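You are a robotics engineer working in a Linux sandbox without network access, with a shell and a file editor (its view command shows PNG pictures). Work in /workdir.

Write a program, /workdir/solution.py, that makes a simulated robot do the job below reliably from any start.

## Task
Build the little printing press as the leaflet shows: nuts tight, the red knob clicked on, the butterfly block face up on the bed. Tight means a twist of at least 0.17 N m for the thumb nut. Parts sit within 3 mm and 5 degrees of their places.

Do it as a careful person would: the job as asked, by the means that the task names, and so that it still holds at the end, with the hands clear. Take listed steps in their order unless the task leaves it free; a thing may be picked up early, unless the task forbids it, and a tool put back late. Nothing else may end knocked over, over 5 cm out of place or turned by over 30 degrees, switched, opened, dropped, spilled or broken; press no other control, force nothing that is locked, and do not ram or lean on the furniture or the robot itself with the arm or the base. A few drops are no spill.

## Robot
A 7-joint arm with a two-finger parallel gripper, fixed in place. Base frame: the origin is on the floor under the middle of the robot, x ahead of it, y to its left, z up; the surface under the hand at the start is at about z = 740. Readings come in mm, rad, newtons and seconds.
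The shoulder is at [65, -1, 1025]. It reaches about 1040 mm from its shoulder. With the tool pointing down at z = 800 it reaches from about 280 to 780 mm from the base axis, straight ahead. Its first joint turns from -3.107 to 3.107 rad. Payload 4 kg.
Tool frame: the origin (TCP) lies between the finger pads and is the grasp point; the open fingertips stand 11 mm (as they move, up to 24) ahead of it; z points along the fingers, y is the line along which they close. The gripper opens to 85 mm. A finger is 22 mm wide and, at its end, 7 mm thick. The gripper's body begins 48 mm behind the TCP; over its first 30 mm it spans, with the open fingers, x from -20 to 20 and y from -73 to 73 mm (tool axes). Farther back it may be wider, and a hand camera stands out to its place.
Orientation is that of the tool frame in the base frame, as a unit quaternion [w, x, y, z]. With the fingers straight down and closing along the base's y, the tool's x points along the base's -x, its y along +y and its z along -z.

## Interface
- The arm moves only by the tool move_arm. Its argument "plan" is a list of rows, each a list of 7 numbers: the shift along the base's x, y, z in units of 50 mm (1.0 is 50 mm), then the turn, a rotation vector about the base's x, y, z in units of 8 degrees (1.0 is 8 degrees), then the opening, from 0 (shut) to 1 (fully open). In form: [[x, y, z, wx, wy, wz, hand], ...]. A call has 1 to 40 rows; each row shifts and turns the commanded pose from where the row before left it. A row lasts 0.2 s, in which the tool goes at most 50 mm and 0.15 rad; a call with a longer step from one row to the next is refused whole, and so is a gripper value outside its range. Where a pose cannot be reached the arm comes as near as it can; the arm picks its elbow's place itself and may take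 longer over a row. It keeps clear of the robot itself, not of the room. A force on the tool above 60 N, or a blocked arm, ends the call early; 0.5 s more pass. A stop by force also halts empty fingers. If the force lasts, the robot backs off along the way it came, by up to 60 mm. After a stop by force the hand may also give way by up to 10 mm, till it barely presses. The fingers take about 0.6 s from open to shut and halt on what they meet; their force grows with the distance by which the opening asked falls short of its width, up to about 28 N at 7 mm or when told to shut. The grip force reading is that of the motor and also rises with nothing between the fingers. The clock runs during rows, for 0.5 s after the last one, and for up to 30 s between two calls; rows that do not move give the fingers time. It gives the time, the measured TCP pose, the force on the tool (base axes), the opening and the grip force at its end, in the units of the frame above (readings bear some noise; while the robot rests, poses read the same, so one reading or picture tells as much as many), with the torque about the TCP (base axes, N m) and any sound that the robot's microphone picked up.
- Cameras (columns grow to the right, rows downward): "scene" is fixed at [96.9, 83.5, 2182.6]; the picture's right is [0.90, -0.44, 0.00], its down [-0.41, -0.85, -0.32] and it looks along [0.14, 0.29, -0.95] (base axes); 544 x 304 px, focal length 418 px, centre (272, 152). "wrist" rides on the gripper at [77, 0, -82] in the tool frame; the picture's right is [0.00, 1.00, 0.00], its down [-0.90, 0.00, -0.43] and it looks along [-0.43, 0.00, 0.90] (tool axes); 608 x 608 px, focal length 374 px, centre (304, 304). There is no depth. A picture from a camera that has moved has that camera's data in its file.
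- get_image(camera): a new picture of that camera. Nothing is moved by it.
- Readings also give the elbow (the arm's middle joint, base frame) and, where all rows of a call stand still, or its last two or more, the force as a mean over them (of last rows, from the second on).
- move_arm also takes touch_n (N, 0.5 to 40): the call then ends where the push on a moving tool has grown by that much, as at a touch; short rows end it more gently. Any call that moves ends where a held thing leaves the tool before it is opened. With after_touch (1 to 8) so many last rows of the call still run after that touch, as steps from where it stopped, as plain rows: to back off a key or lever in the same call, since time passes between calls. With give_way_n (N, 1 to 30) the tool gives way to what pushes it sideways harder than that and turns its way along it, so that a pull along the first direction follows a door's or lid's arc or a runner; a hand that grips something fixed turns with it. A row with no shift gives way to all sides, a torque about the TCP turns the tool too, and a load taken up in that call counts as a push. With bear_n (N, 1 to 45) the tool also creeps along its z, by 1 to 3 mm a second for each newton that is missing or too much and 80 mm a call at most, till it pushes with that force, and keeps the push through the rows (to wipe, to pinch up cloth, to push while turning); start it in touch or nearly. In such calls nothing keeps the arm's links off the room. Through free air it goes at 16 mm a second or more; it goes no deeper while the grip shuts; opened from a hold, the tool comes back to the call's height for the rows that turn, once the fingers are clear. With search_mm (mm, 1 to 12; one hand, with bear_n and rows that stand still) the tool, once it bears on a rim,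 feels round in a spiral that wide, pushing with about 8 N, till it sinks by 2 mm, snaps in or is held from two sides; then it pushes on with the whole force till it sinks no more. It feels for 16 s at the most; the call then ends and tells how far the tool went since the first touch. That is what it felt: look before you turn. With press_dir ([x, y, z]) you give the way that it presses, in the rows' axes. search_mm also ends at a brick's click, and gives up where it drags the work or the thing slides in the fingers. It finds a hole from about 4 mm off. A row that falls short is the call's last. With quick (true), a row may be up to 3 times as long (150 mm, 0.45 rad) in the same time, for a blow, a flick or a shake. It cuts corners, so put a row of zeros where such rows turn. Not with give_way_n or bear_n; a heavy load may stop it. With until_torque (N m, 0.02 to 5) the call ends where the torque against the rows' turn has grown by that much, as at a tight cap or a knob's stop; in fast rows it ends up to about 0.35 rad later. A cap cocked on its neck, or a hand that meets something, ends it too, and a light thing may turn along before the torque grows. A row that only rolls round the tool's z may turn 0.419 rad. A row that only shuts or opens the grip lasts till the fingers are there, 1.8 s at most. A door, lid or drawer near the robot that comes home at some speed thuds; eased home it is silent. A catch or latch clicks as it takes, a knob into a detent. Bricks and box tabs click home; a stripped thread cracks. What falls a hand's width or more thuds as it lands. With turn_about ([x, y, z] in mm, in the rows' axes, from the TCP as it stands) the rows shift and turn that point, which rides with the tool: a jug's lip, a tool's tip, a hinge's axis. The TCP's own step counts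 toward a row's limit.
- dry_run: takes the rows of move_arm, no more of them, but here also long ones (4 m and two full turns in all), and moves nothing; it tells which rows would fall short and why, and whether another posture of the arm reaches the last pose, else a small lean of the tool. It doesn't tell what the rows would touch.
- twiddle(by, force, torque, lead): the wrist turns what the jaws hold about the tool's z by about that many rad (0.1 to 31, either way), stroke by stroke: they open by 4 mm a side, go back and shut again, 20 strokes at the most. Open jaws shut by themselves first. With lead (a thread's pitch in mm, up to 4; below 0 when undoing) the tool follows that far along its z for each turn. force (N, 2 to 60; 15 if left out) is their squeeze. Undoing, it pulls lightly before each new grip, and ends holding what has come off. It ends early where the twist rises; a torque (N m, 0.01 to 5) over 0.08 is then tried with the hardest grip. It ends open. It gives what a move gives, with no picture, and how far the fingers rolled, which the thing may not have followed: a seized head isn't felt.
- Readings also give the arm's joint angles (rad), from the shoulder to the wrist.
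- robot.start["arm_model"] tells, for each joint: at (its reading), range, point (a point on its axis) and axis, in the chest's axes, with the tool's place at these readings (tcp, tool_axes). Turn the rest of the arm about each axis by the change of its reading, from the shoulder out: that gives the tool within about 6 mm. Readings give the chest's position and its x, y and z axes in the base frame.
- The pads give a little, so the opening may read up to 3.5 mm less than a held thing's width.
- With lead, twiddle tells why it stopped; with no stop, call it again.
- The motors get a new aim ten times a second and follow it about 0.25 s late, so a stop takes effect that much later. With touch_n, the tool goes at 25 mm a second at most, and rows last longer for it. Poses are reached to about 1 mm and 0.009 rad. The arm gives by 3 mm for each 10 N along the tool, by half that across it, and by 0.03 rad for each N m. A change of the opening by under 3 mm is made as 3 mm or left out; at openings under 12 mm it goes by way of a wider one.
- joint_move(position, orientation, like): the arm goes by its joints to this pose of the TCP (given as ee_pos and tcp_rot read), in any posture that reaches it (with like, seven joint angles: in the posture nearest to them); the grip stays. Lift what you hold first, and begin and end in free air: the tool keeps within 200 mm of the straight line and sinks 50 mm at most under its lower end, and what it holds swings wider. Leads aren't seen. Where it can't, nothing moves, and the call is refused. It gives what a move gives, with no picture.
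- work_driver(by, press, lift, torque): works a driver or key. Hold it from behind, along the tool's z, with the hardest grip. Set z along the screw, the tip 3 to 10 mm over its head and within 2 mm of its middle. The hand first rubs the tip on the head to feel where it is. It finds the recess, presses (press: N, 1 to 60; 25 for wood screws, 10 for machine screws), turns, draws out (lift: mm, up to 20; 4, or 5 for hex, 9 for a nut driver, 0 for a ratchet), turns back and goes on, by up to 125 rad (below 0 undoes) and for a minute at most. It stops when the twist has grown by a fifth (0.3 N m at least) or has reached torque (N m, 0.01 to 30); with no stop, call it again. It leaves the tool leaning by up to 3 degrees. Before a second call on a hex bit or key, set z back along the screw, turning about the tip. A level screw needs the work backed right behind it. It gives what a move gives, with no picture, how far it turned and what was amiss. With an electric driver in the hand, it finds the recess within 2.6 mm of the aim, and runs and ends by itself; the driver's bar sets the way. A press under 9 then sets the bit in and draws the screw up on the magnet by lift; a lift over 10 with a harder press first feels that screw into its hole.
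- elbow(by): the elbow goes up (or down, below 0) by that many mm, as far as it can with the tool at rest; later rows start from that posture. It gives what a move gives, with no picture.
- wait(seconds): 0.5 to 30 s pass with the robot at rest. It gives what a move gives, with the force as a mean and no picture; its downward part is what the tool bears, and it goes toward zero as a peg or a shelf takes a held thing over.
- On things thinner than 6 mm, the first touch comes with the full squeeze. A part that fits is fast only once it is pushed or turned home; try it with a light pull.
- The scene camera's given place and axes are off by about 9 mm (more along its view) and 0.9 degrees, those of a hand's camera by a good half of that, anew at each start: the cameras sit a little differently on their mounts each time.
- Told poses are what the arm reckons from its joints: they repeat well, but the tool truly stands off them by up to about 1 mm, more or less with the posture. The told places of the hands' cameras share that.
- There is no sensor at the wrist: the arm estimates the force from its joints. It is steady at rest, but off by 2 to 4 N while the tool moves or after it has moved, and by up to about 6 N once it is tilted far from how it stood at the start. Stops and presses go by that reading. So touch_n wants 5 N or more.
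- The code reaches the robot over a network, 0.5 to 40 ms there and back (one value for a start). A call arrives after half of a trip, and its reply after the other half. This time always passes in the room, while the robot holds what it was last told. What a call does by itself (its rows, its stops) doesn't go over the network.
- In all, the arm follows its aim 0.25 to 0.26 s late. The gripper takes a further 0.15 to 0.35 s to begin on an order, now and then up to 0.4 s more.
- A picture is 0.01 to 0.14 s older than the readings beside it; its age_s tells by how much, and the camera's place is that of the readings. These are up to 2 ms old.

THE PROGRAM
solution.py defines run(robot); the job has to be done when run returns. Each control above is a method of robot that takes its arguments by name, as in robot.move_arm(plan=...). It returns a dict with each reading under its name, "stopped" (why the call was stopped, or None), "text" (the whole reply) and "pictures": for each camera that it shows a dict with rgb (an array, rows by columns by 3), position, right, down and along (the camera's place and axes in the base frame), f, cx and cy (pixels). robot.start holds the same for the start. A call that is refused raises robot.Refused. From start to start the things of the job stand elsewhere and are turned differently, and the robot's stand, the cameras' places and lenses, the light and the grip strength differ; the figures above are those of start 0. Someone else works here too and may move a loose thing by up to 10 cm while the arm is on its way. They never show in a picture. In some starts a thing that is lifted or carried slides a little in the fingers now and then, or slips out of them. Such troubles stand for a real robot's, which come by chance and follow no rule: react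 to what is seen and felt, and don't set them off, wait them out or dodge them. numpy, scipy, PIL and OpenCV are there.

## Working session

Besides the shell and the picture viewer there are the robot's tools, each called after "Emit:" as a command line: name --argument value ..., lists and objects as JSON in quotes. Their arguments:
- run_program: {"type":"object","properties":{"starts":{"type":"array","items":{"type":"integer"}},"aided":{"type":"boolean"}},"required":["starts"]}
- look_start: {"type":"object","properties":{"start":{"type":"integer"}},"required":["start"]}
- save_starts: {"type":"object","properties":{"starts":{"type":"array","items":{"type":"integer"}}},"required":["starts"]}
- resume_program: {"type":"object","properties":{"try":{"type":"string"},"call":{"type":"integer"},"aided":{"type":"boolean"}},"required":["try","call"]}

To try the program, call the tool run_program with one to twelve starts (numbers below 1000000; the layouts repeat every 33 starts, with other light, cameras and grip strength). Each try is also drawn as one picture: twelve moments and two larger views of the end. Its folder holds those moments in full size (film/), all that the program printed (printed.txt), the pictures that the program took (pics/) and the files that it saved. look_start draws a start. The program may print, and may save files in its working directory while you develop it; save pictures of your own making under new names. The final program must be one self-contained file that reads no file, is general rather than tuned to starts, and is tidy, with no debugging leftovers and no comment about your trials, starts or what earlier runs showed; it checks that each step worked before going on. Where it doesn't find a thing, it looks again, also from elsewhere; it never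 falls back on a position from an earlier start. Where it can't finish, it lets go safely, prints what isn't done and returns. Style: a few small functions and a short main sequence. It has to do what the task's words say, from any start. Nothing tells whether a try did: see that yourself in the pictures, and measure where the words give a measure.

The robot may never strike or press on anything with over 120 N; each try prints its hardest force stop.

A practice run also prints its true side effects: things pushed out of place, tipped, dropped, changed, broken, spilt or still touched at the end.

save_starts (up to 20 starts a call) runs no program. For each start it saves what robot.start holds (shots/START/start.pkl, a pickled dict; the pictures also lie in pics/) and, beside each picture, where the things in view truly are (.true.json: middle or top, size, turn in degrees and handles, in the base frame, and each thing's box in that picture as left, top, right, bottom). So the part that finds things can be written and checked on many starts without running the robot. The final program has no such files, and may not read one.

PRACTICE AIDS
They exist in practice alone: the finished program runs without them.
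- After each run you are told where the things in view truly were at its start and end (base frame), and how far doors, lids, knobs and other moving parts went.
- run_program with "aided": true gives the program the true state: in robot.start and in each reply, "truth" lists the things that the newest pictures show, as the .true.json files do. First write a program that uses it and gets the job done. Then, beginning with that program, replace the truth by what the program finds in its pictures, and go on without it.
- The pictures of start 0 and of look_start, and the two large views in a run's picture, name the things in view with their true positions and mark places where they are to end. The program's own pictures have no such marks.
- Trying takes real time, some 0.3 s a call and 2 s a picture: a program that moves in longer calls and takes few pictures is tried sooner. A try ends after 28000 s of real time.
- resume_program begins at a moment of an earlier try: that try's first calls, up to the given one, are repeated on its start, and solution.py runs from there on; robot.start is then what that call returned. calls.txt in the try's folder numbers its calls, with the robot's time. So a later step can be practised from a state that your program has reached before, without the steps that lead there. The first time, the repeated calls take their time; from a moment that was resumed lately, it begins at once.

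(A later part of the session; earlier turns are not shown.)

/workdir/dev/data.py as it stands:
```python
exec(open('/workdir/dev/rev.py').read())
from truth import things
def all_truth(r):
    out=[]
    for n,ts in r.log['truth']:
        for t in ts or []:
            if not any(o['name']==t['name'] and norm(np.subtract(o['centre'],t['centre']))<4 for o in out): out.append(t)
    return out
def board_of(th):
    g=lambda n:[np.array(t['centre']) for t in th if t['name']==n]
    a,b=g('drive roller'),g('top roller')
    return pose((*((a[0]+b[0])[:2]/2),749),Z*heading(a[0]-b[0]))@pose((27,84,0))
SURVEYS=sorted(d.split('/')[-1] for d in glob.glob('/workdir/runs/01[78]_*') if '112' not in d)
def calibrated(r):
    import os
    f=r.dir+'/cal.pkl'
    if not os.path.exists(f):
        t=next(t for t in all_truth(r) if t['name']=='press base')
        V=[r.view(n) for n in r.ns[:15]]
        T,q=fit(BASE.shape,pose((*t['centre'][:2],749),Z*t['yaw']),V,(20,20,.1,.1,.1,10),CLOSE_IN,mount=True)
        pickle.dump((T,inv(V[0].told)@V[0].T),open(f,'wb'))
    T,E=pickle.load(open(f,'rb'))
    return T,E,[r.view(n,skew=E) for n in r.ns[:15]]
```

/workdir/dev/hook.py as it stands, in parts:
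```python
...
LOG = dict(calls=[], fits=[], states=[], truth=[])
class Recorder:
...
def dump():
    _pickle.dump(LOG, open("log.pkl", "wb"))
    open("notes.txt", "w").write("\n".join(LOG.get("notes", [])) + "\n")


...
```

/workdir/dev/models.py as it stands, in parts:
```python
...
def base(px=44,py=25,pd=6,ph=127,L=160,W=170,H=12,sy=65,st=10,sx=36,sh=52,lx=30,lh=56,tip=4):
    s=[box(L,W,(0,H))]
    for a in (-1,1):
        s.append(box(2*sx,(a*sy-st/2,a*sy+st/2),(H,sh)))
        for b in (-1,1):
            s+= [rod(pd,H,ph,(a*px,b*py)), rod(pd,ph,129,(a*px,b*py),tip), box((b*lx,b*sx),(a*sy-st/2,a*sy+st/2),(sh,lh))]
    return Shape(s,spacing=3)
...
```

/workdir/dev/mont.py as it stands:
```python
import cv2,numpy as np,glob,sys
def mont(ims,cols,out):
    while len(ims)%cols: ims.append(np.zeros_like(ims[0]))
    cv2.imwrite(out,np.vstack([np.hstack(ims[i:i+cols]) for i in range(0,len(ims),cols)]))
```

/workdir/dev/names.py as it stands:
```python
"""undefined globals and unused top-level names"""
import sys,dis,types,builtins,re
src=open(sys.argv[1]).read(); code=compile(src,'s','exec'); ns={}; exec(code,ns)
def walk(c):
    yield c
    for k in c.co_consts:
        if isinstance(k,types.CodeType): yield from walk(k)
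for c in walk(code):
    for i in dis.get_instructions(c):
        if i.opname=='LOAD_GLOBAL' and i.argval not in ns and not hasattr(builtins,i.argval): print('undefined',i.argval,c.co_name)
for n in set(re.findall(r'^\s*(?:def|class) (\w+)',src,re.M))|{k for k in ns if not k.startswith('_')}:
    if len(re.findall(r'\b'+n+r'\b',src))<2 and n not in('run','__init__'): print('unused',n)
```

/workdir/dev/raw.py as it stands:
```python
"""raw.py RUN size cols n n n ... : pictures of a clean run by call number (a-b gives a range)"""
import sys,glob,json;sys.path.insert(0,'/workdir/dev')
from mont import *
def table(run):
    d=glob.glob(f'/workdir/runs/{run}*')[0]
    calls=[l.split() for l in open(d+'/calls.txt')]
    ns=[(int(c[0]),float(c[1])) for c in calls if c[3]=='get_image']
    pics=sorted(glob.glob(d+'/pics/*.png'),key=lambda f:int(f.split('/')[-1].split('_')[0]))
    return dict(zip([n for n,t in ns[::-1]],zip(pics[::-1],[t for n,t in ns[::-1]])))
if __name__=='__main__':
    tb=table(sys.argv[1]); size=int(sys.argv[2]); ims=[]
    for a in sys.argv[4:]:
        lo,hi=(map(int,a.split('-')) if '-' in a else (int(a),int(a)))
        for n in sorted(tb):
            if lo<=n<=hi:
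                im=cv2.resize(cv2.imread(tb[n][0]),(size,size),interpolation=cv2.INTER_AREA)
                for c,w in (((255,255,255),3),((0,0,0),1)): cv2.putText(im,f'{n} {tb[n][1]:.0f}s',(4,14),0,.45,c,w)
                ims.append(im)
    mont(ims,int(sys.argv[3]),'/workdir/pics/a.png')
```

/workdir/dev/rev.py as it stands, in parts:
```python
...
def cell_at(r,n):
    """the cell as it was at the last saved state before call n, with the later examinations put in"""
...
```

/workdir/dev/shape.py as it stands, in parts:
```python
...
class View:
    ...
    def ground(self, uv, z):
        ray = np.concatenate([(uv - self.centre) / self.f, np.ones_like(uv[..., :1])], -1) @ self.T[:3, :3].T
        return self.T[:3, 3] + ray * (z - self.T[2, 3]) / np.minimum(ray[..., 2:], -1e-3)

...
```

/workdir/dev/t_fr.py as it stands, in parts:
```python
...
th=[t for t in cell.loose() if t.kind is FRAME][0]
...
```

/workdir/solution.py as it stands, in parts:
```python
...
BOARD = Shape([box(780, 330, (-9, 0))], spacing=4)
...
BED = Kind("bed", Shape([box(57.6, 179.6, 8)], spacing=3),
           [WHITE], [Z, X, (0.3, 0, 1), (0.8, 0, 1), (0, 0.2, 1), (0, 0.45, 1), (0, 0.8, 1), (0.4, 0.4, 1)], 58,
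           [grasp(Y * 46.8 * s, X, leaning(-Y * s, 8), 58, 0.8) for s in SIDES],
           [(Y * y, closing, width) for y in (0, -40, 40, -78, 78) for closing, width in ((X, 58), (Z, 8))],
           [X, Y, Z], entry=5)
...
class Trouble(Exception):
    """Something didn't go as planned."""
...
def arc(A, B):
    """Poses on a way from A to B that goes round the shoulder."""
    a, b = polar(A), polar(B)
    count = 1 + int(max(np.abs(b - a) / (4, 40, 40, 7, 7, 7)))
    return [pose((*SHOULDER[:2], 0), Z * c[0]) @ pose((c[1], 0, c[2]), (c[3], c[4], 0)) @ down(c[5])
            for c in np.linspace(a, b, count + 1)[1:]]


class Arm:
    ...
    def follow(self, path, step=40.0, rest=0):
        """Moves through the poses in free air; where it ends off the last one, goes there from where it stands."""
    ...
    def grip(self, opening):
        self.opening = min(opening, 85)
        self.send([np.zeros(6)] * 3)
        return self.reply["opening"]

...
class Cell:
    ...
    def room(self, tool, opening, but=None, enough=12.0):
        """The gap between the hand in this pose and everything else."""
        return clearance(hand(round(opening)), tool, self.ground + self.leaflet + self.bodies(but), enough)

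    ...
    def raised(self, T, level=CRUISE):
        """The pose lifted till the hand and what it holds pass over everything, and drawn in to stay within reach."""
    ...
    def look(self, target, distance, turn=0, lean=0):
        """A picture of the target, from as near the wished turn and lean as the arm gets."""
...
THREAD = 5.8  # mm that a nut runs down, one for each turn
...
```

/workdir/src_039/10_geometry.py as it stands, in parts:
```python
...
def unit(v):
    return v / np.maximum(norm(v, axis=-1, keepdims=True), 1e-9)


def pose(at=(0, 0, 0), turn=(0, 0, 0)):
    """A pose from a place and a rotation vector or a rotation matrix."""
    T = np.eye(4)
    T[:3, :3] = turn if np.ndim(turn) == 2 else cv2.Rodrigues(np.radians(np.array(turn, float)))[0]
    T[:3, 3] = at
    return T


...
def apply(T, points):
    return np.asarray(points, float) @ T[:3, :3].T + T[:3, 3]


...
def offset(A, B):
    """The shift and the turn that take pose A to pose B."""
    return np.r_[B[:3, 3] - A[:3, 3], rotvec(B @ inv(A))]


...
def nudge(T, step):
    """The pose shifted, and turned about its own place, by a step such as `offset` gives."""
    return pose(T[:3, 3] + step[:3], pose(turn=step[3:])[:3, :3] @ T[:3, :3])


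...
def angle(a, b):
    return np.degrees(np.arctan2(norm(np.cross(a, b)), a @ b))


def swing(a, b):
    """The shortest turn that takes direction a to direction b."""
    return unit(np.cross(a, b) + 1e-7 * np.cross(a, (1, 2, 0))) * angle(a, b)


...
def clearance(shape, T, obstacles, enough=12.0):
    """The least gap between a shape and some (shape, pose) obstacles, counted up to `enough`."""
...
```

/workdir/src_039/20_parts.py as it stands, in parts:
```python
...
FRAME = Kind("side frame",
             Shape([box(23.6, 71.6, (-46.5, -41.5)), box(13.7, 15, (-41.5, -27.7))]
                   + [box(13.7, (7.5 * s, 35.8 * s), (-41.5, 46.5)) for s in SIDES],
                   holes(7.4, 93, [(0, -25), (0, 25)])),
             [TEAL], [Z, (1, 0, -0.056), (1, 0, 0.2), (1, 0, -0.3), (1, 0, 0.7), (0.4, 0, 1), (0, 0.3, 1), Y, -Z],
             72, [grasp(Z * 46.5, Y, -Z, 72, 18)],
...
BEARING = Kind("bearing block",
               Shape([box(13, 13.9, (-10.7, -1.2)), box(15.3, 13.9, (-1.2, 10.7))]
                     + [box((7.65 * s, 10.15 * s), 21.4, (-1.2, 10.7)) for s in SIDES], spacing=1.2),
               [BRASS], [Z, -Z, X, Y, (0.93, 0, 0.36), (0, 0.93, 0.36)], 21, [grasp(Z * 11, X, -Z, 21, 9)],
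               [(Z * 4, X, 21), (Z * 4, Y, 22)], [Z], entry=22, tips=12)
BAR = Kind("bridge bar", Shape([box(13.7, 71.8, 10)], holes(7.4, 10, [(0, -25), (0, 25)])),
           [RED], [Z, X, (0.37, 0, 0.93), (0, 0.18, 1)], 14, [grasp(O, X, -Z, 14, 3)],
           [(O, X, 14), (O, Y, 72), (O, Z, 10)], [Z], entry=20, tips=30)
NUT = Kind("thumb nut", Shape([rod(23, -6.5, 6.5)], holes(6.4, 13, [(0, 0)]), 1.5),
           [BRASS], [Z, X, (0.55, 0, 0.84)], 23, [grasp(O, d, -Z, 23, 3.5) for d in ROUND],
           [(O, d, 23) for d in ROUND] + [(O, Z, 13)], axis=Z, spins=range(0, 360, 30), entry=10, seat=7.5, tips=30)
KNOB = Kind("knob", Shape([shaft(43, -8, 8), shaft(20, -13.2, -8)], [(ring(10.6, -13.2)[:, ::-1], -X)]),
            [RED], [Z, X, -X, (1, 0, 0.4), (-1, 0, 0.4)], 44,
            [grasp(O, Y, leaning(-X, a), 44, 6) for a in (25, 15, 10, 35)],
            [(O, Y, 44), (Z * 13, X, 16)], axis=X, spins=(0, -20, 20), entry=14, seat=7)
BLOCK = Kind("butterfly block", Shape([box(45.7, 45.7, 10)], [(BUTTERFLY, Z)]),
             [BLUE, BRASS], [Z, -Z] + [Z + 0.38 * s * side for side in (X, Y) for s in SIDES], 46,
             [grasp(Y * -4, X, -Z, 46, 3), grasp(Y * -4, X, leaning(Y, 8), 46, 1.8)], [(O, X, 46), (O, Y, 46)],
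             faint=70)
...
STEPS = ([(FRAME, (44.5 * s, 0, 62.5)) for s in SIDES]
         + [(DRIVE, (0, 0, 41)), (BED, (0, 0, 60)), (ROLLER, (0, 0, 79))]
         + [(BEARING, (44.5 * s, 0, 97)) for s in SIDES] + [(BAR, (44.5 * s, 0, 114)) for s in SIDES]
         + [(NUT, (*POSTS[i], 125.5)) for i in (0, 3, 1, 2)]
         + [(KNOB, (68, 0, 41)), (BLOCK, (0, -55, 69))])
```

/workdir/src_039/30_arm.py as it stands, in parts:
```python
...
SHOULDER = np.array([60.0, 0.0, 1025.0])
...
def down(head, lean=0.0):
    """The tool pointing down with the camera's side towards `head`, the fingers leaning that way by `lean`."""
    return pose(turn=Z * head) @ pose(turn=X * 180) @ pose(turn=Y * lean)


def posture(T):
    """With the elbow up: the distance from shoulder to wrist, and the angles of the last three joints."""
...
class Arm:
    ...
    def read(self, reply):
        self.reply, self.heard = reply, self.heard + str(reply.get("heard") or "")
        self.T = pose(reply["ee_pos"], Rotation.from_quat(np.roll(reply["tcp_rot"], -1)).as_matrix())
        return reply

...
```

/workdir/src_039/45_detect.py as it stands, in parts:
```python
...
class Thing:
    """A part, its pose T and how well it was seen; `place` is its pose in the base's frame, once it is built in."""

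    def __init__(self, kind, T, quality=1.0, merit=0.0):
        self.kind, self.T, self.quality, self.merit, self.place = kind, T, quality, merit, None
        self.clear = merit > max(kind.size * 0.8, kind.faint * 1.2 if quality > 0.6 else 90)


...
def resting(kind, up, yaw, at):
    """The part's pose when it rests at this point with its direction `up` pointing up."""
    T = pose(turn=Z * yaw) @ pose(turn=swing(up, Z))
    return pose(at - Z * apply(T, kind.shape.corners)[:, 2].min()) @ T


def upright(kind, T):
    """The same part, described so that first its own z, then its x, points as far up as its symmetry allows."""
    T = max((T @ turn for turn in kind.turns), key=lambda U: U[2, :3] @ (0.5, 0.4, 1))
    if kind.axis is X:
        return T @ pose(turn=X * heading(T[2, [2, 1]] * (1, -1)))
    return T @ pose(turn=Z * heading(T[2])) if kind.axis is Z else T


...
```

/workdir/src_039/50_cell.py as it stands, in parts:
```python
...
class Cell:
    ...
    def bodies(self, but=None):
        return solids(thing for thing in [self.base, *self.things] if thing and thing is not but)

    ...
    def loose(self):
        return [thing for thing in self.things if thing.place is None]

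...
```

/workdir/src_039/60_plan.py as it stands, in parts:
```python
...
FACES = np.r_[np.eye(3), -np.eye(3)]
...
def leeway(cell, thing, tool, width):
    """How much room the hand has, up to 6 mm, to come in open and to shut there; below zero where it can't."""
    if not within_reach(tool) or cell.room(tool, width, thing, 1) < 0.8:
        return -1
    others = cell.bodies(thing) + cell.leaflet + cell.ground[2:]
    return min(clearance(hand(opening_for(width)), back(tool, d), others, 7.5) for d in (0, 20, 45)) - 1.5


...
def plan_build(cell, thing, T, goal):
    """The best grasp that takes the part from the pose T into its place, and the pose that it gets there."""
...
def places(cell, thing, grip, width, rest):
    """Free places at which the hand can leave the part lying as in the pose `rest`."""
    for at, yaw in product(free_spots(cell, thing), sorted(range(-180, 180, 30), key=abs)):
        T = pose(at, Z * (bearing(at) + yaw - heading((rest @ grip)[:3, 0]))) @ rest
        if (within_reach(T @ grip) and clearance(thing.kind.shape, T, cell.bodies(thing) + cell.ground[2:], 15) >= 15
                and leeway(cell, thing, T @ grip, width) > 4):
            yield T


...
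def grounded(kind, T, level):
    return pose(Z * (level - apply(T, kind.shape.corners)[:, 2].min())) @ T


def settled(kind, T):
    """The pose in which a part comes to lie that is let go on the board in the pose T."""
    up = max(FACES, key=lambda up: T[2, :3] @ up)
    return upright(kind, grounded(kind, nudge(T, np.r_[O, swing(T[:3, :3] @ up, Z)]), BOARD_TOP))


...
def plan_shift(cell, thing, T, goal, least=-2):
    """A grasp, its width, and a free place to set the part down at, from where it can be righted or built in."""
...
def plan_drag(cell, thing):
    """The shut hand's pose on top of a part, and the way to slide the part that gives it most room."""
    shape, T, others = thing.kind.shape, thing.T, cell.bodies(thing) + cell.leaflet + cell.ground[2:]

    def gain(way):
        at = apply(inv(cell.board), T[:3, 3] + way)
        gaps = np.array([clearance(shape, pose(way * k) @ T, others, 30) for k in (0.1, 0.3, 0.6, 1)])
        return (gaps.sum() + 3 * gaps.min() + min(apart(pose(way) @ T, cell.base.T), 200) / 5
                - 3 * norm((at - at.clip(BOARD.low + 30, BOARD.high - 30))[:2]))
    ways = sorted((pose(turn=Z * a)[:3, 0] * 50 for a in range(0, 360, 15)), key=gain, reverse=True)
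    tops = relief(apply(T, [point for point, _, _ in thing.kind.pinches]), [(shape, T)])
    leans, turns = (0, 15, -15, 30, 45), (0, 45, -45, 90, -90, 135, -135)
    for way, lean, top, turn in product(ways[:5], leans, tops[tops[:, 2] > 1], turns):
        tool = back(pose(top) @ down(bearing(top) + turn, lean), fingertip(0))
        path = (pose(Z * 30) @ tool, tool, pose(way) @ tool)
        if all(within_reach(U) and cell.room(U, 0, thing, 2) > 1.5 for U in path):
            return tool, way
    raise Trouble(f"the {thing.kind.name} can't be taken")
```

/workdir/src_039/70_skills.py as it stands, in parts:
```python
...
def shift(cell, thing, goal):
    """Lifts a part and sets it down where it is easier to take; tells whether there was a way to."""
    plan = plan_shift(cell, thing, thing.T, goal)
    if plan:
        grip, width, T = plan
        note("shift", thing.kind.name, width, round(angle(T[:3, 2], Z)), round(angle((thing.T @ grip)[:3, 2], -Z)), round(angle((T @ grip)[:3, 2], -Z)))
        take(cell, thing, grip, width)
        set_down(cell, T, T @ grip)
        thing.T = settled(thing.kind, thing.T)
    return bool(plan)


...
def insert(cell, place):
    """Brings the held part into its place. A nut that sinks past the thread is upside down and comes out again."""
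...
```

```bash
cd /workdir && python - <<'E'
def sub(f,a,b):
    s=open(f).read(); assert s.count(a)==1,(f,a,s.count(a)); open(f,'w').write(s.replace(a,b))
sub('src/60_plan.py','''    up = max(FACES, key=lambda up: T[2, :3] @ up)
    return upright(''','''    up = max(FACES, key=lambda up: T[2, :3] @ up)
    up = up - Z * 0.08 * abs(up[0]) * (kind is FRAME)  # A frame that lies flat is propped up by its foot.
    return upright(''')
sub('src/60_plan.py','''    """Free places at which the hand can leave the part lying as in the pose `rest`."""''','''    """Free places, not yet tried, at which the hand can leave the part lying as in the pose `rest`."""''')
sub('src/60_plan.py','''                and leeway(cell, thing, T @ grip, width) > 4):''','''                and leeway(cell, thing, T @ grip, width) > 4 and all(norm(offset(T, U)) > 20 for U in thing.tried)):''')
sub('src/45_detect.py','''    """A part, its pose T and how well it was seen; `place` is its pose in the base's frame, once it is built in."""
''','''    """A part, its pose T and how well it was seen.

    place: its pose in the base's frame, once it is built in; tried: the poses in which it has been set down.
    """
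''')
sub('src/45_detect.py','''        self.kind, self.T, self.quality, self.merit, self.place = kind, T, quality, merit, None
''','''        self.kind, self.T, self.quality, self.merit, self.place, self.tried = kind, T, quality, merit, None, []
''')
sub('src/70_skills.py','''        thing.T = settled(thing.kind, thing.T)
''','''        thing.T = settled(thing.kind, thing.T)
        thing.tried.append(T)
''')
E
cat > dev/t_fr3.py <<'E'
__name__='x'
exec(open('/workdir/dev/t_fr.py').read())
for i in range(4):
    t0=time.time(); b=plan_build(cell,th,th.T,goal)
    if b: print('build'); break
    p=plan_shift(cell,th,th.T,goal); print(round(time.time()-t0,1),p[1],np.round(p[2][:3,3]),np.round(p[2][:3,2],2),'lean',round(angle((th.T@p[0])[:3,2],-Z)),round(angle((p[2]@p[0])[:3,2],-Z)),np.round(posture(th.T@p[0])),np.round(posture(p[2]@p[0])))
    th.T=settled(FRAME,p[2]); th.tried.append(p[2])
E
OMP_NUM_THREADS=1 python dev/t_fr3.py | tail -n +9
```

```text
1.9 72 [216. 520. 795.] [0. 0. 1.] lean 35 60 [478.  61.  40. -49.] [ 614.   50.   85. -142.]
build
```

```bash
cd /workdir && OMP_NUM_THREADS=1 python dev/t_fr3.py | tail -n +8; ls dev; cat dev/m_chaos.py
```

```text
2.9 72 [216. 520. 761.] [ 0.69 -0.73  0.  ] lean 0 5 [544.   0.  45. -30.] [558.   5.  50.  54.]
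1.9 72 [216. 520. 795.] [0. 0. 1.] lean 35 60 [478.  61.  40. -49.] [ 614.   50.   85. -142.]
build
E4.pkl
ba.py
boards.py
calls.py
ctx.py
data.py
det.py
end.py
exp.py
geo.py
geo2.py
hook.py
last.py
leaf.py
lib.py
load.txt
m.py
m_chaos.py
m_chaos2.py
m_drag.py
m_drop.py
m_full.py
m_probe.py
m_survey.py
m_torque.py
main_aided.py
models.py
mont.py
motion.py
names.py
raw.py
rawcell.py
rev.py
shape.py
src_v1
sum.py
t10.py
t11.py
t2.py
t3.py
t4.py
t5.py
t6.py
t7.py
t8.py
t9.py
t_adopt.py
t_all.py
t_base.py
t_bear.py
t_bed.py
t_bedspot.py
t_blk.py
t_blk2.py
t_board.py
t_board2.py
t_det.py
t_exm.py
t_feel.py
t_fit.py
t_fr.py
t_fr2.py
t_fr3.py
t_last.py
t_mc.py
t_mem.py
t_par.py
t_plan.py
t_plate.py
t_sb.py
t_slide.py
t_slip.py
t_spots.py
t_sur.py
t_sv.py
t_x.py
truth.py
v1.py
v2.py
v3.py
v4.py
v5.py


# practice only: lets parts fall at random on their way to the press
_insert, _rng, _seen = insert, None, set()


def insert(cell, place):
    arm, hold = cell.arm, cell.hold
    key = (hold.kind.name, *np.round(place[:3, 3]))
    if key not in _seen and hold.kind not in (DRIVE, ROLLER, KNOB) and _rng.random() < 0.55:
        _seen.add(key)
        arm.follow([cell.raised(arm.aim)])
        path = arc(arm.aim, cell.raised(cell.base.T @ place @ inv(hold.T)))
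        path = [T for T in path if norm((T[:3, 3] - cell.base.T[:3, 3])[:2]) > 95] or [arm.aim]
        k = _rng.integers(len(path))
        arm.follow(path[:k + 1])
        arm.grip(hold.width + 3)
        note("DROP", hold.kind.name, np.round(inv(cell.base.T) @ arm.T)[:3, 3])
        cell.hold = None
        raise Trouble("dropped")
    _seen.add(key)
    _insert(cell, place)


_run = run


def run(robot):
    global _rng
    _rng = np.random.default_rng(int(robot.start["pictures"]["scene"]["rgb"].sum()))
    try:
        _run(Recorder(robot))
    except Exception:
        note(_tb.format_exc()); print(_tb.format_exc()[-500:])
    print(sum("TROUBLE" in n for n in LOG["notes"]), "troubles")
    dump()
```

```bash
cd /workdir && cat dev/t_mc.py; sed -n 1,40p dev/t_plan.py
```

```text
"""planner Monte Carlo: real scenes, one part thrown at random"""
exec(open('/workdir/dev/rev.py').read())
import time
def note(*a): pass
rng=np.random.default_rng(int(sys.argv[1])); N=int(sys.argv[2])
runs=[Run(n.split('/')[-1]) for n in sorted(glob.glob('/workdir/runs/024*'))+[f'/workdir/runs/023_start{s}' for s in (170,171,172,178)]]
def solve(cell,th,at):
    goal=cell.base.T@pose(at); out=[]
    for i in range(6):
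        if plan_build(cell,th,th.T,goal): return out,True
        q=plan_shift(cell,th,th.T,goal)
        if not q: return out,False
        out.append(f"w{q[1]}:{angle((th.T@q[0])[:3,2],-Z):.0f}/{angle((q[2]@q[0])[:3,2],-Z):.0f}>{angle(q[2][:3,2],Z):.0f}"); th.T=settled(th.kind,q[2])
    return out,False
if __name__=='__main__':
  for i in range(N):
    r=runs[rng.integers(len(runs))]; s=r.log['states'][rng.integers(len(r.log['states']))]
    if s['step']>=15: continue
    cell=cell_at(r,s['n']+1); kind,at=STEPS[s['step']]
    ths=[t for t in cell.loose() if t.kind is kind]
    if not ths: continue
    th=ths[0]; ups={FRAME:[Z,X,Y],NUT:[Z,-Z,X],BAR:[Z,X],BEARING:[Z,-Z,X,Y],KNOB:[Z,X,-X],BLOCK:[Z,-Z]}.get(kind,[Z]); up=ups[rng.integers(len(ups))]
    while True:
        p=np.r_[rng.uniform(-420,420),rng.uniform(-185,190),0]; w=apply(cell.board,p); w[2]=749 if abs(p[0])<390 and abs(p[1])<165 else 740
        th.T=upright(kind,resting(kind,up,rng.uniform(0,360),w))
        if clearance(kind.shape,pose(Z*.3)@th.T,cell.ground[1:2],1)>0 and clearance(kind.shape,th.T,cell.bodies(th)+cell.ground[2:]+cell.leaflet,9)>8 and norm((w-SHOULDER)[:2])<860: break
    t0=time.time(); rr=norm((w-SHOULDER)[:2]); out,ok=solve(cell,th,at)
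    if not ok or len(out)>1: print('ok  ' if ok else 'FAIL',r.dir[-3:],kind.name,up,p[:2].round(),round(rr),out,f'{time.time()-t0:.0f}s',flush=True)
exec(open('/workdir/dev/data.py').read())
import time
def note(*a): pass
def fake(r):
    T,E,V=calibrated(r); B,L,F=pickle.load(open(r.dir+'/found.pkl','rb'))
    cell=Cell.__new__(Cell); cell.base=Thing(BASE,T); cell.set_board(B); cell.leaflet=[(LEAFLET,L)]; cell.held=None; cell.V=V
    cell.things=[Thing(_ALL[n],U) for n,U in F]
    for t in cell.things:
        k,U=t.kind,t.T; up=max(k.rests[:4],key=lambda u:U[2,:3]@u)
        if abs(up).max()>.99 and angle(U[:3,:3]@up,Z)<7:
            U=nudge(U,np.r_[O,swing(U[:3,:3]@up,Z)]); rise=np.array([740,749])-apply(U,k.shape.corners)[:,2].min()
            if k is KNOB: U[2,3]=781
            elif abs(rise).min()<3.5: U=pose(Z*min(rise,key=abs))@U
            if k is NUT and up[2]>0: U=U@pose(turn=Z*heading((inv(U)@B)[:3,0]))
        t.T=U
    return cell
if __name__=='__main__':
  for name in SURVEYS[int(sys.argv[1])::2]:
    cell=fake(Run(name)); out=[]; t0=time.time()
    cell.wood=board_colour(cell.board,cell.V[:8]); b0=cell.base.T; cell.base.T=front(cell,cell.V); out.append('flip' if b0[:3,0]@cell.base.T[:3,0]<0 else '')
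    for kind,at in STEPS:
        goal=cell.base.T@pose(at)
        th=min((t for t in cell.loose() if t.kind is kind),key=lambda t:norm(t.T[:3,3]-goal[:3,3]))
        for i in range(4):
            p=plan_build(cell,th,th.T,goal)
            if p: break
            t1=time.time(); q=plan_shift(cell,th,th.T,goal)
            out.append(f"{kind.name[:7]} tilt{angle(th.T[:3,2],Z):.0f} r{norm((th.T[:3,3]-SHOULDER)[:2]):.0f} ")
            if not q: out[-1]+=f'NONE {apply(inv(cell.board),th.T[:3,3]).round()}'; break
            g=q[0]; out[-1]+=f"w{q[1]} lean{angle((th.T@g)[:3,2],-Z):.0f}/{angle((q[2]@g)[:3,2],-Z):.0f} ->{angle(q[2][:3,2],Z):.0f} d{fingertip(q[1])-inv(g)[2,3]:.0f} a{inv(g)[0,3]:.0f} ({time.time()-t1:.0f}s)"
            th.T=upright(kind,q[2]); th.T[2,3]+=749-apply(th.T,kind.shape.corners)[:,2].min()
            if kind is NUT and th.T[2,2]>.9: th.T=pose(th.T[:3,3])
        th.place=pose(at); th.T=goal
    print(name,round(time.time()-t0),' | '.join(out),flush=True)
```

```bash
cd /workdir && for s in 337 338 339 340 341 343 344 345 346; do python - $s <<'E'
import sys
s=sys.argv[1]; calls=[l.split() for l in open(f'runs/040_start{s}/calls.txt')]
tw=[c for c in calls if c[3]=='twiddle']
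# surveys = runs of >=10 alternating move/get_image pairs
seq=''.join('g' if c[3]=='get_image' else 'm' for c in calls)
import re
print(s,len(calls),'twiddles',len(tw),'surveys at',[(m.start(),calls[m.start()][1]) for m in re.finditer('(mg){10,}',seq)],open(f'runs/040_start{s}/printed.txt').read()[:200])
E
done
```

```text
337 550 twiddles 20 surveys at [(3, '14.1')] 
338 548 twiddles 32 surveys at [(3, '14.5')] 
339 609 twiddles 20 surveys at [(3, '10.3'), (109, '231.4'), (407, '1068.0')] 
340 561 twiddles 24 surveys at [(3, '10.5')] 
341 650 twiddles 20 surveys at [(3, '13.1')] 
343 691 twiddles 20 surveys at [(3, '14.1'), (161, '314.0'), (349, '637.9'), (451, '989.0')] 
344 597 twiddles 28 surveys at [(3, '15.7')] 
345 628 twiddles 20 surveys at [(3, '15.6'), (188, '364.2')] 
346 540 twiddles 38 surveys at [(3, '12.7')] 
```

```bash
cd /workdir && cat > dev/t_mc2.py <<'E'
"""planner Monte Carlo with noise after each setting down"""
exec(open('/workdir/dev/rev.py').read())
import time
def note(*a): pass
rng=np.random.default_rng(int(sys.argv[1])); END=time.time()+float(sys.argv[2])
class R:
    def __init__(s,d):
        s.dir=d; l=pickle.load(open(d+'/log.pkl','rb')); s.log=dict(states=l['states']); s.fits=[]
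runs=[R(n) for n in sorted(glob.glob('/workdir/runs/037*')+glob.glob('/workdir/runs/028*'))]
def real(kind,T):
    up=max(FACES,key=lambda u:T[2,:3]@u)
    if kind is FRAME and abs(up[0]):
        up=unit(up-Z*.056); T=grounded(kind,nudge(T,np.r_[O,swing(T[:3,:3]@up,Z)]),apply(T,kind.shape.corners)[:,2].min())
        T=nudge(T,np.r_[0,0,rng.normal(0,.5),rng.normal(0,1,2),0])
    return upright(kind,nudge(T,np.r_[rng.normal(0,1.2,2),0,0,0,rng.normal(0,1.5)]))
def solve(cell,th,at):
    goal=cell.base.T@pose(at); out=[]
    for i in range(7):
        if plan_build(cell,th,th.T,goal): return out,True
        q=plan_shift(cell,th,th.T,goal)
        if not q:
            try: tool,way=plan_drag(cell,th)
            except Trouble: return out,False
            th.T=pose(way)@th.T; out.append('drag'); continue
        out.append(f"w{q[1]}:{angle((th.T@q[0])[:3,2],-Z):.0f}/{angle((q[2]@q[0])[:3,2],-Z):.0f}>{angle(q[2][:3,2],Z):.0f}"); th.T=real(th.kind,settled(th.kind,q[2])); th.tried.append(q[2])
    return out,False
n=0
while time.time()<END:
    r=runs[rng.integers(len(runs))]; s=r.log['states'][rng.integers(len(r.log['states']))]
    if s['step']>=15 or s['step'] in(2,3,4) and rng.random()<.7: continue
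    cell=cell_at(r,s['n']+1); kind,at=STEPS[s['step']]
    ths=[t for t in cell.loose() if t.kind is kind]
    if not ths or kind in(NUT,BAR) and rng.random()<.6: continue
    th=ths[0]; ups={FRAME:[X,X,X,Y,Z],NUT:[Z,-Z,X],BAR:[Z,X,-Z],BEARING:[Z,-Z,X,Y],KNOB:[Z,X,-X],BLOCK:[Z,-Z]}.get(kind,[Z]); up=ups[rng.integers(len(ups))]
    while True:
        p=np.r_[rng.uniform(-400,400),rng.uniform(-175,190),0]; w=apply(cell.board,p); w[2]=749 if abs(p[0])<390 and abs(p[1])<165 else 740
        th.T=upright(kind,resting(kind,up,rng.uniform(0,360),w))
        if clearance(kind.shape,pose(Z*.3)@th.T,cell.ground[1:2],1)>0 and clearance(kind.shape,th.T,cell.bodies(th)+cell.ground[2:]+cell.leaflet,9)>8 and norm((w-SHOULDER)[:2])<860: break
    th.T=real(kind,th.T); n+=1
    t0=time.time(); rr=norm((w-SHOULDER)[:2]); out,ok=solve(cell,th,at)
    if not ok or len(out)>2: print('ok  ' if ok else 'FAIL',r.dir[-3:],kind.name,up,p[:2].round(),round(rr),out,f'{time.time()-t0:.0f}s',flush=True)
print('cases',n)
E
export OMP_NUM_THREADS=1; (timeout 570 python dev/t_mc2.py 1 420 > /tmp/mc1.txt 2>&1 &  timeout 570 python dev/t_mc2.py 2 420 > /tmp/mc2.txt 2>&1; wait); cat /tmp/mc1.txt /tmp/mc2.txt | cut -c1-200
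```

```text
ok   281 side frame [1. 0. 0.] [  59. -127.] 395 ['w72:1/4>90', 'w72:0/4>90', 'w72:30/63>0'] 14s
ok   274 bearing block [-0. -0. -1.] [ 297. -125.] 381 ['w21:0/0>180', 'w21:30/60>90', 'w21:30/48>12'] 8s
ok   325 knob [1. 0. 0.] [-122. -105.] 474 ['w44:0/0>90', 'w44:0/0>90', 'w44:35/55>0'] 4s
FAIL 278 drive roller [0. 0. 1.] [-217.   97.] 733 ['drag', 'drag', 'drag', 'drag', 'drag', 'drag', 'drag'] 2s
ok   274 bearing block [-0. -0. -1.] [ -5. 184.] 666 ['w21:15/15>180', 'w21:30/60>90', 'w21:30/48>12'] 9s
cases 126
ok   319 side frame [1. 0. 0.] [168.  95.] 689 ['w72:0/2>90', 'w72:1/4>90', 'w72:35/57>0'] 7s
FAIL 311 knob [-1. -0. -0.] [-365.   83.] 791 ['drag', 'drag', 'drag', 'drag', 'drag', 'drag', 'drag'] 1s
ok   292 bearing block [0. 1. 0.] [-279.  -23.] 641 ['drag', 'w21:0/0>90', 'w21:25/53>12'] 7s
ok   321 bearing block [-0. -0. -1.] [-46. 185.] 757 ['w21:10/10>180', 'w22:35/55>90', 'w22:20/58>12'] 10s
ok   272 bearing block [-0. -0. -1.] [-37. -94.] 316 ['w22:5/5>180', 'w21:35/55>90', 'w21:30/48>12'] 8s
cases 98
```

```bash
cd /workdir && python - <<'E'
import sys,glob;sys.path.insert(0,'dev')
from mont import *
import raw
ims=[]
for run in ('040_start341','040_start344','040_start346','038_start329','038_start333','038_start336'):
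    tb=raw.table(run); ns=sorted(tb)
    for n in (ns[-3],ns[-1]):
        im=cv2.imread(tb[n][0])[20:420,104:504]; im=cv2.resize(im,(320,320),interpolation=cv2.INTER_AREA)
        for c,w in (((255,255,255),3),((0,0,0),1)): cv2.putText(im,f'{run[-3:]} {n}',(4,14),0,.45,c,w)
        ims.append(im)
mont(ims,4,'pics/a.png')
E
```

```text
(no output)
```

View /workdir/pics/a.png

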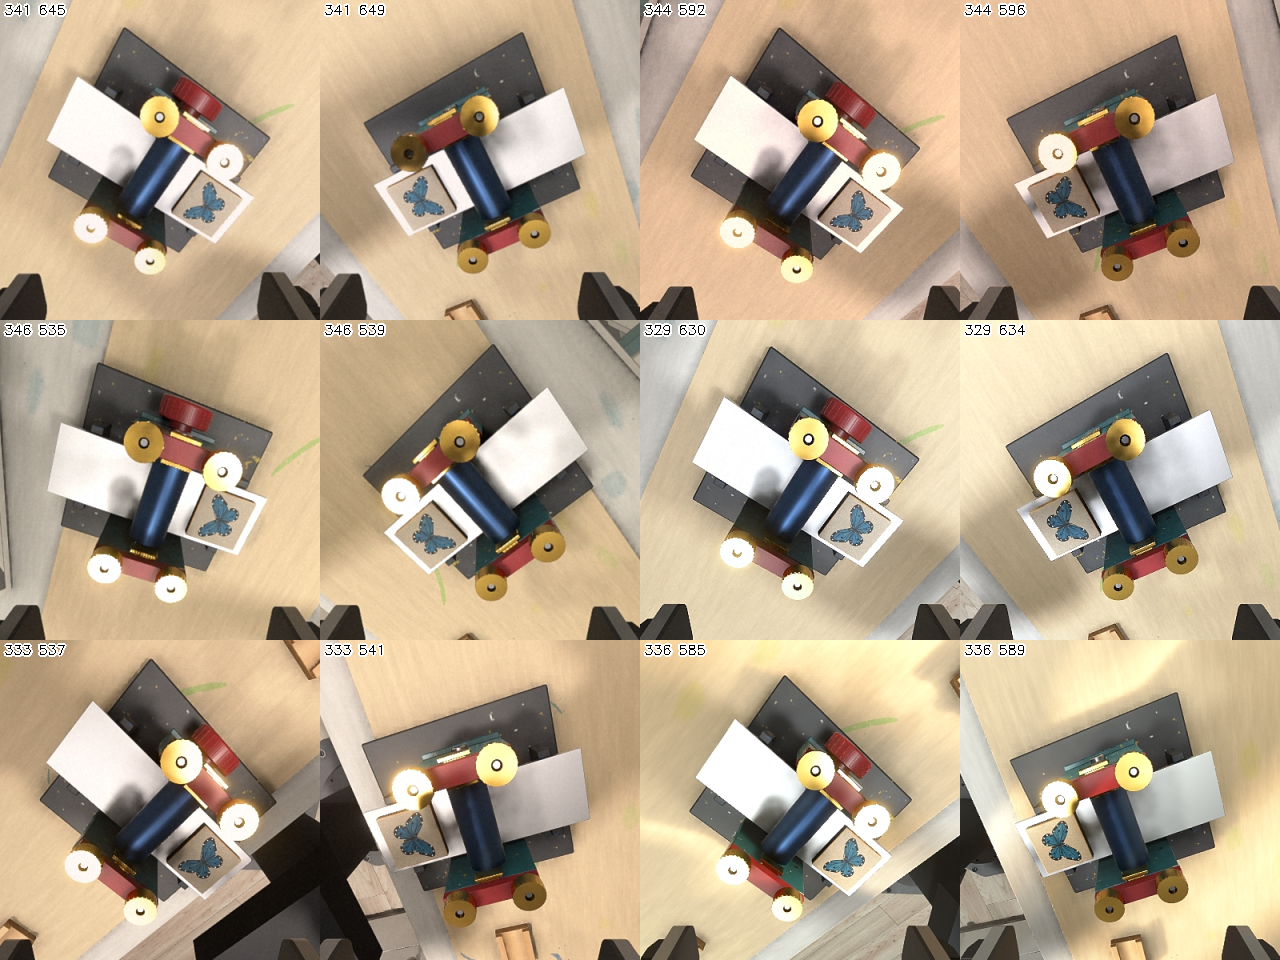

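```bash
cd /workdir && cat dev/t_slip.py; cat dev/hook.py; cat dev/m_full.py; cat dev/sum.py
```

```text
import glob,pickle,numpy as np,sys
np.set_printoptions(suppress=True,precision=0,linewidth=200)
n=0
for d in sorted(glob.glob('/workdir/runs/02[3-9]*')+glob.glob('/workdir/runs/0[3-9]*')):
    try: L=pickle.load(open(d+'/log.pkl','rb'))
    except Exception: continue
    if len(sys.argv)>1 and not d.split('/')[-1].startswith(sys.argv[1]): continue
    C=L['calls']; base=L['states'][0]['base'][:3,3] if L['states'] else None
    for i,c in enumerate(C):
        if 'left the tool' in str(c[3].get('stopped')):
            j=max(k for k in range(i) if C[k][1]=='move_arm' and C[k][2]['plan'][-1][6]==0)
            while C[j-1][1]!='move_arm' or C[j-1][2]['plan'][-1][6]==0: j-=1
            p0=np.array(C[j][3]['ee_pos']); p=np.array(c[3]['ee_pos'])
            print(d[-12:],c[0],'w',round(C[j][3]['opening']),'calls',i-j,'dt',round(c[3]['time_s']-C[j][3]['time_s'],1),'side',round(np.linalg.norm((p-p0)[:2])),'up',round((p-p0)[2]),'to base',round(np.linalg.norm((p-base)[:2]))); n+=1
print(n)


# ================================================================ development only
import pickle as _pickle, base64 as _b64, time as _time, traceback as _tb
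KINDS_BY_NAME = {"side frame": FRAME, "drive roller": DRIVE, "press bed": BED, "top roller": ROLLER, "bearing block": BEARING,
                 "bridge bar": BAR, "thumb nut": NUT, "drive knob": KNOB, "butterfly printing block": BLOCK}
_ALL = {k.name: k for k in KINDS_BY_NAME.values()}
LOG = dict(calls=[], fits=[], states=[], truth=[])


class Recorder:
    def __init__(self, robot):
        self._r, self.start, self.Refused, self.n = robot, robot.start, robot.Refused, 0
        LOG["truth"].append((0, robot.start.get("truth")))

    def __getattr__(self, name):
        f = getattr(self._r, name)

        def call(**k):
            r = f(**k)
            self.n += 1
            for p in (r.get("pictures") or {}).values():
                p["n"] = self.n
            if r.get("truth"):
                LOG["truth"].append((self.n, r["truth"]))
            LOG["calls"].append((self.n, name, {a: (b if a != "plan" else np.float32(b)) for a, b in k.items()},
                                 {a: b for a, b in r.items() if a not in ("pictures", "truth")}))
            return r
        return call


_View_init = View.__init__


def _init(self, picture, *a, **k):
    _View_init(self, picture, *a, **k)
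    self.n = picture.get("n", 0)


View.__init__ = _init
_fit = fit


def _shape_name(shape):
    return next((n for n, k in _ALL.items() if k.shape is shape), "base" if shape is BASE.shape else "other")


def fit(shape, T, views, *a, **k):
    U, q = _fit(shape, T, views, *a, **k)
    import sys
    LOG["fits"].append((sys._getframe(1).f_code.co_name, _shape_name(shape), T, U, q, [(v.n, v.T.copy()) for v in views]))
    return U, q


def save_state(cell, step):
    s = dict(step=step, n=cell.robot.n, skew=cell.skew, board=cell.board, base=cell.base.T, aim=cell.arm.aim, opening=cell.arm.opening, wood=cell.wood,
             leaflet=cell.leaflet[0][1], things=[(t.kind.name, t.T, t.place) for t in cell.things])
    LOG["states"].append(_pickle.loads(_pickle.dumps(s)))


def load_state(cell, s):
    cell.skew, cell.base, cell.wood, cell.leaflet = s["skew"], Thing(BASE, s["base"]), s["wood"], [(LEAFLET, s["leaflet"])]
    cell.arm.aim, cell.arm.opening = s["aim"], s["opening"]
    cell.set_board(s["board"])
    cell.things = []
    for name, T, place in s["things"]:
        cell.things.append(Thing(_ALL[name], T)); cell.things[-1].place = place


def note(*a):
    last = next((c for c in LOG["calls"][::-1] if "time_s" in c[3]), (0, 0, 0, dict(time_s=0)))
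    LOG.setdefault("notes", []).append(f"{len(LOG['calls'])} t{last[3]['time_s']:.0f} " + " ".join(str(x) for x in a))


def dump():
    _pickle.dump(LOG, open("log.pkl", "wb"))
    open("notes.txt", "w").write("\n".join(LOG.get("notes", [])) + "\n")


np.set_printoptions(suppress=True, linewidth=200)


_run = run


def run(robot):
    try:
        _run(Recorder(robot))
    except Exception:
        note(_tb.format_exc()); print(_tb.format_exc()[-500:])
    print(sum("TROUBLE" in n for n in LOG["notes"]), "troubles")
    dump()
"""worst true offsets per run, and troubles"""
import sys,glob,os;sys.path.insert(0,'/workdir/dev')
from end import *
for d in sorted(glob.glob(f'/workdir/runs/{sys.argv[1]}*')):
    name=os.path.basename(d); last={}
    for n,k,i,dd,yaw in series(name): last[k,i]=(dd,yaw)
    w=max(last.items(),key=lambda x:np.linalg.norm(x[1][0])); y=max(((abs(v[1]),k[0]) for k,v in last.items() if 'nut' not in k[0]))
    print(name,len(last),'parts; worst',w[0][0],w[1][0],'yaw',y,'knob',last.get(('drive knob',0),[None])[0],open(d+'/printed.txt').read().strip().replace('\n',' | ')[:100])
    for l in open(d+'/notes.txt'):
        if 'TROUBLE' in l: print('     ',l.strip().replace('; the commanded pose is now the measured one','')[:130])
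```

```bash
cd /workdir && OMP_NUM_THREADS=1 python dev/t_slip.py
```

```text
023_start170 220 w 21 calls 1 dt 1.5 side 1 up 25 to base 163
023_start170 467 w 23 calls 2 dt 2.9 side 0 up 148 to base 352
023_start171 154 w 58 calls 2 dt 2.7 side 1 up 136 to base 139
023_start178 174 w 21 calls 2 dt 2.8 side 0 up 149 to base 256
023_start178 209 w 21 calls 1 dt 1.4 side 0 up 25 to base 382
024_start216 108 w 72 calls 1 dt 1.3 side 0 up 25 to base 185
024_start219 230 w 14 calls 3 dt 7.1 side 229 up 148 to base 114
024_start219 345 w 23 calls 3 dt 4.1 side 113 up 148 to base 240
024_start221 234 w 21 calls 3 dt 4.3 side 224 up 148 to base 77
024_start221 418 w 22 calls 2 dt 2.6 side 0 up 148 to base 151
024_start221 567 w 23 calls 1 dt 1.1 side 0 up 25 to base 196
024_start223 111 w 58 calls 1 dt 1.1 side 1 up 25 to base 187
024_start223 243 w 14 calls 3 dt 5.0 side 174 up 148 to base 145
024_start223 307 w 14 calls 3 dt 4.7 side 232 up 148 to base 141
024_start225 49 w 72 calls 3 dt 3.6 side 61 up 149 to base 107
024_start225 539 w 46 calls 2 dt 2.6 side 6 up 119 to base 369
024_start227 45 w 72 calls 1 dt 2.1 side 0 up 26 to base 268
024_start227 46 w 72 calls 2 dt 2.8 side 1 up 32 to base 268
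024_start227 101 w 72 calls 2 dt 2.8 side 1 up 147 to base 357
025_start239 67 w 72 calls 1 dt 1.6 side 0 up 26 to base 237
025_start249 530 w 23 calls 1 dt 1.6 side 0 up 25 to base 376
025_start249 566 w 23 calls 1 dt 1.4 side 0 up 26 to base 378
025_start249 604 w 23 calls 3 dt 5.1 side 286 up 149 to base 177
025_start260 111 w 58 calls 2 dt 3.3 side 0 up 151 to base 164
025_start260 678 w 23 calls 2 dt 3.1 side 0 up 148 to base 268
028_start264 114 w 58 calls 2 dt 3.2 side 0 up 151 to base 163
028_start274 206 w 21 calls 2 dt 2.9 side 0 up 146 to base 338
028_start274 241 w 22 calls 1 dt 1.6 side 0 up 25 to base 342
028_start274 280 w 22 calls 4 dt 9.9 side 128 up 53 to base 222
028_start281 457 w 23 calls 2 dt 3.0 side 1 up 142 to base 378
028_start284 68 w 72 calls 2 dt 3.0 side 1 up 149 to base 163
028_start284 241 w 21 calls 2 dt 2.9 side 1 up 148 to base 321
028_start284 597 w 23 calls 1 dt 1.7 side 0 up 26 to base 170
028_start291 133 w 58 calls 2 dt 2.2 side 0 up 39 to base 143
028_start292 232 w 21 calls 2 dt 2.2 side 1 up 35 to base 171
028_start292 269 w 22 calls 2 dt 2.9 side 1 up 148 to base 198
029_start266 674 w 46 calls 3 dt 4.7 side 165 up 148 to base 246
029_start286 702 w 23 calls 2 dt 3.1 side 1 up 150 to base 178
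029_start295 947 w 21 calls 1 dt 1.8 side 1 up 26 to base 180
029_start295 1416 w 23 calls 1 dt 1.6 side 0 up 25 to base 153
031_start297 314 w 21 calls 1 dt 1.6 side 1 up 25 to base 165
031_start299 442 w 14 calls 3 dt 5.9 side 266 up 149 to base 196
031_start300 546 w 22 calls 2 dt 2.9 side 0 up 148 to base 222
031_start302 367 w 14 calls 3 dt 4.2 side 68 up 148 to base 313
031_start302 404 w 14 calls 3 dt 5.5 side 198 up 149 to base 164
031_start302 583 w 22 calls 3 dt 4.8 side 85 up 148 to base 219
031_start303 327 w 23 calls 3 dt 3.9 side 73 up 148 to base 84
031_start304 46 w 72 calls 1 dt 2.0 side 0 up 25 to base 234
031_start304 340 w 21 calls 4 dt 6.9 side 258 up 79 to base 195
037_start309 386 w 22 calls 3 dt 4.8 side 170 up 149 to base 168
037_start317 166 w 21 calls 3 dt 3.9 side 99 up 149 to base 228
037_start319 347 w 22 calls 2 dt 2.8 side 0 up 125 to base 247
037_start321 472 w 23 calls 3 dt 4.8 side 184 up 149 to base 105
037_start321 508 w 23 calls 2 dt 3.0 side 1 up 149 to base 134
039_start330 560 w 46 calls 3 dt 4.9 side 168 up 149 to base 158
55
```

```bash
cd /workdir && python - <<'E'
def sub(f,a,b):
    s=open(f).read(); assert s.count(a)==1,(f,a,s.count(a)); open(f,'w').write(s.replace(a,b))
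sub('src/60_plan.py','''    """The shut hand's pose on top of a part, and the way to slide the part that gives it most room."""''','''    """The shut hand's pose on top of a part, and the way to slide it that gives it most room within reach."""''')
sub('src/60_plan.py','''                - 3 * norm((at - at.clip(BOARD.low + 30, BOARD.high - 30))[:2]))''','''                - 3 * norm((at - at.clip(BOARD.low + 30, BOARD.high - 30))[:2])
                - 3 * max(norm((T[:3, 3] + way - SHOULDER)[:2]) - 680, 0))''')
E
cat > dev/m_chaos3.py <<'E'


# practice only: lets parts fall at random on their way to the press; nuts are not run down
_insert, _rng, _seen = insert, None, set()


def tighten(cell, nut):
    nut.T = pose(Z * THREAD) @ nut.T


def insert(cell, place):
    arm, hold = cell.arm, cell.hold
    key = (hold.kind.name, *np.round(place[:3, 3]))
    chance = {FRAME: 0.9, BED: 0.9, BLOCK: 1, BAR: 0.6, BEARING: 0.5, NUT: 0.35}.get(hold.kind, 0)
    if key not in _seen and _rng.random() < chance:
        _seen.add(key)
        if _rng.random() < 0.5:
            arm.follow([pose(Z * _rng.uniform(40, 120)) @ arm.aim])
        else:
            arm.follow([cell.raised(arm.aim)])
            path = arc(arm.aim, cell.raised(cell.base.T @ place @ inv(hold.T)))
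            path = [T for T in path if norm((T[:3, 3] - cell.base.T[:3, 3])[:2]) > 95] or [arm.aim]
            arm.follow(path[:_rng.integers(len(path)) + 1])
        arm.grip(hold.width + 3)
        note("DROP", hold.kind.name, np.round(inv(cell.base.T) @ arm.T)[:3, 3])
        cell.hold = None
        raise Trouble("dropped")
    _seen.add(key)
    _insert(cell, place)


def inspect(cell):
    [cell.look(apply(cell.base.T, Z * 80), 250, turn) for turn in (-60, 60)]


_run = run


def run(robot):
    global _rng
    _rng = np.random.default_rng(int(robot.start["pictures"]["scene"]["rgb"].sum()))
    try:
        _run(Recorder(robot))
    except Exception:
        note(_tb.format_exc()); print(_tb.format_exc()[-500:])
    print(sum("TROUBLE" in n for n in LOG["notes"]), "troubles")
    dump()
E
./build.sh dev/m_chaos3.py && python dev/names.py solution.py
```

```text
unused LAST
unused __getattr__
unused STATE
unused load_state
```

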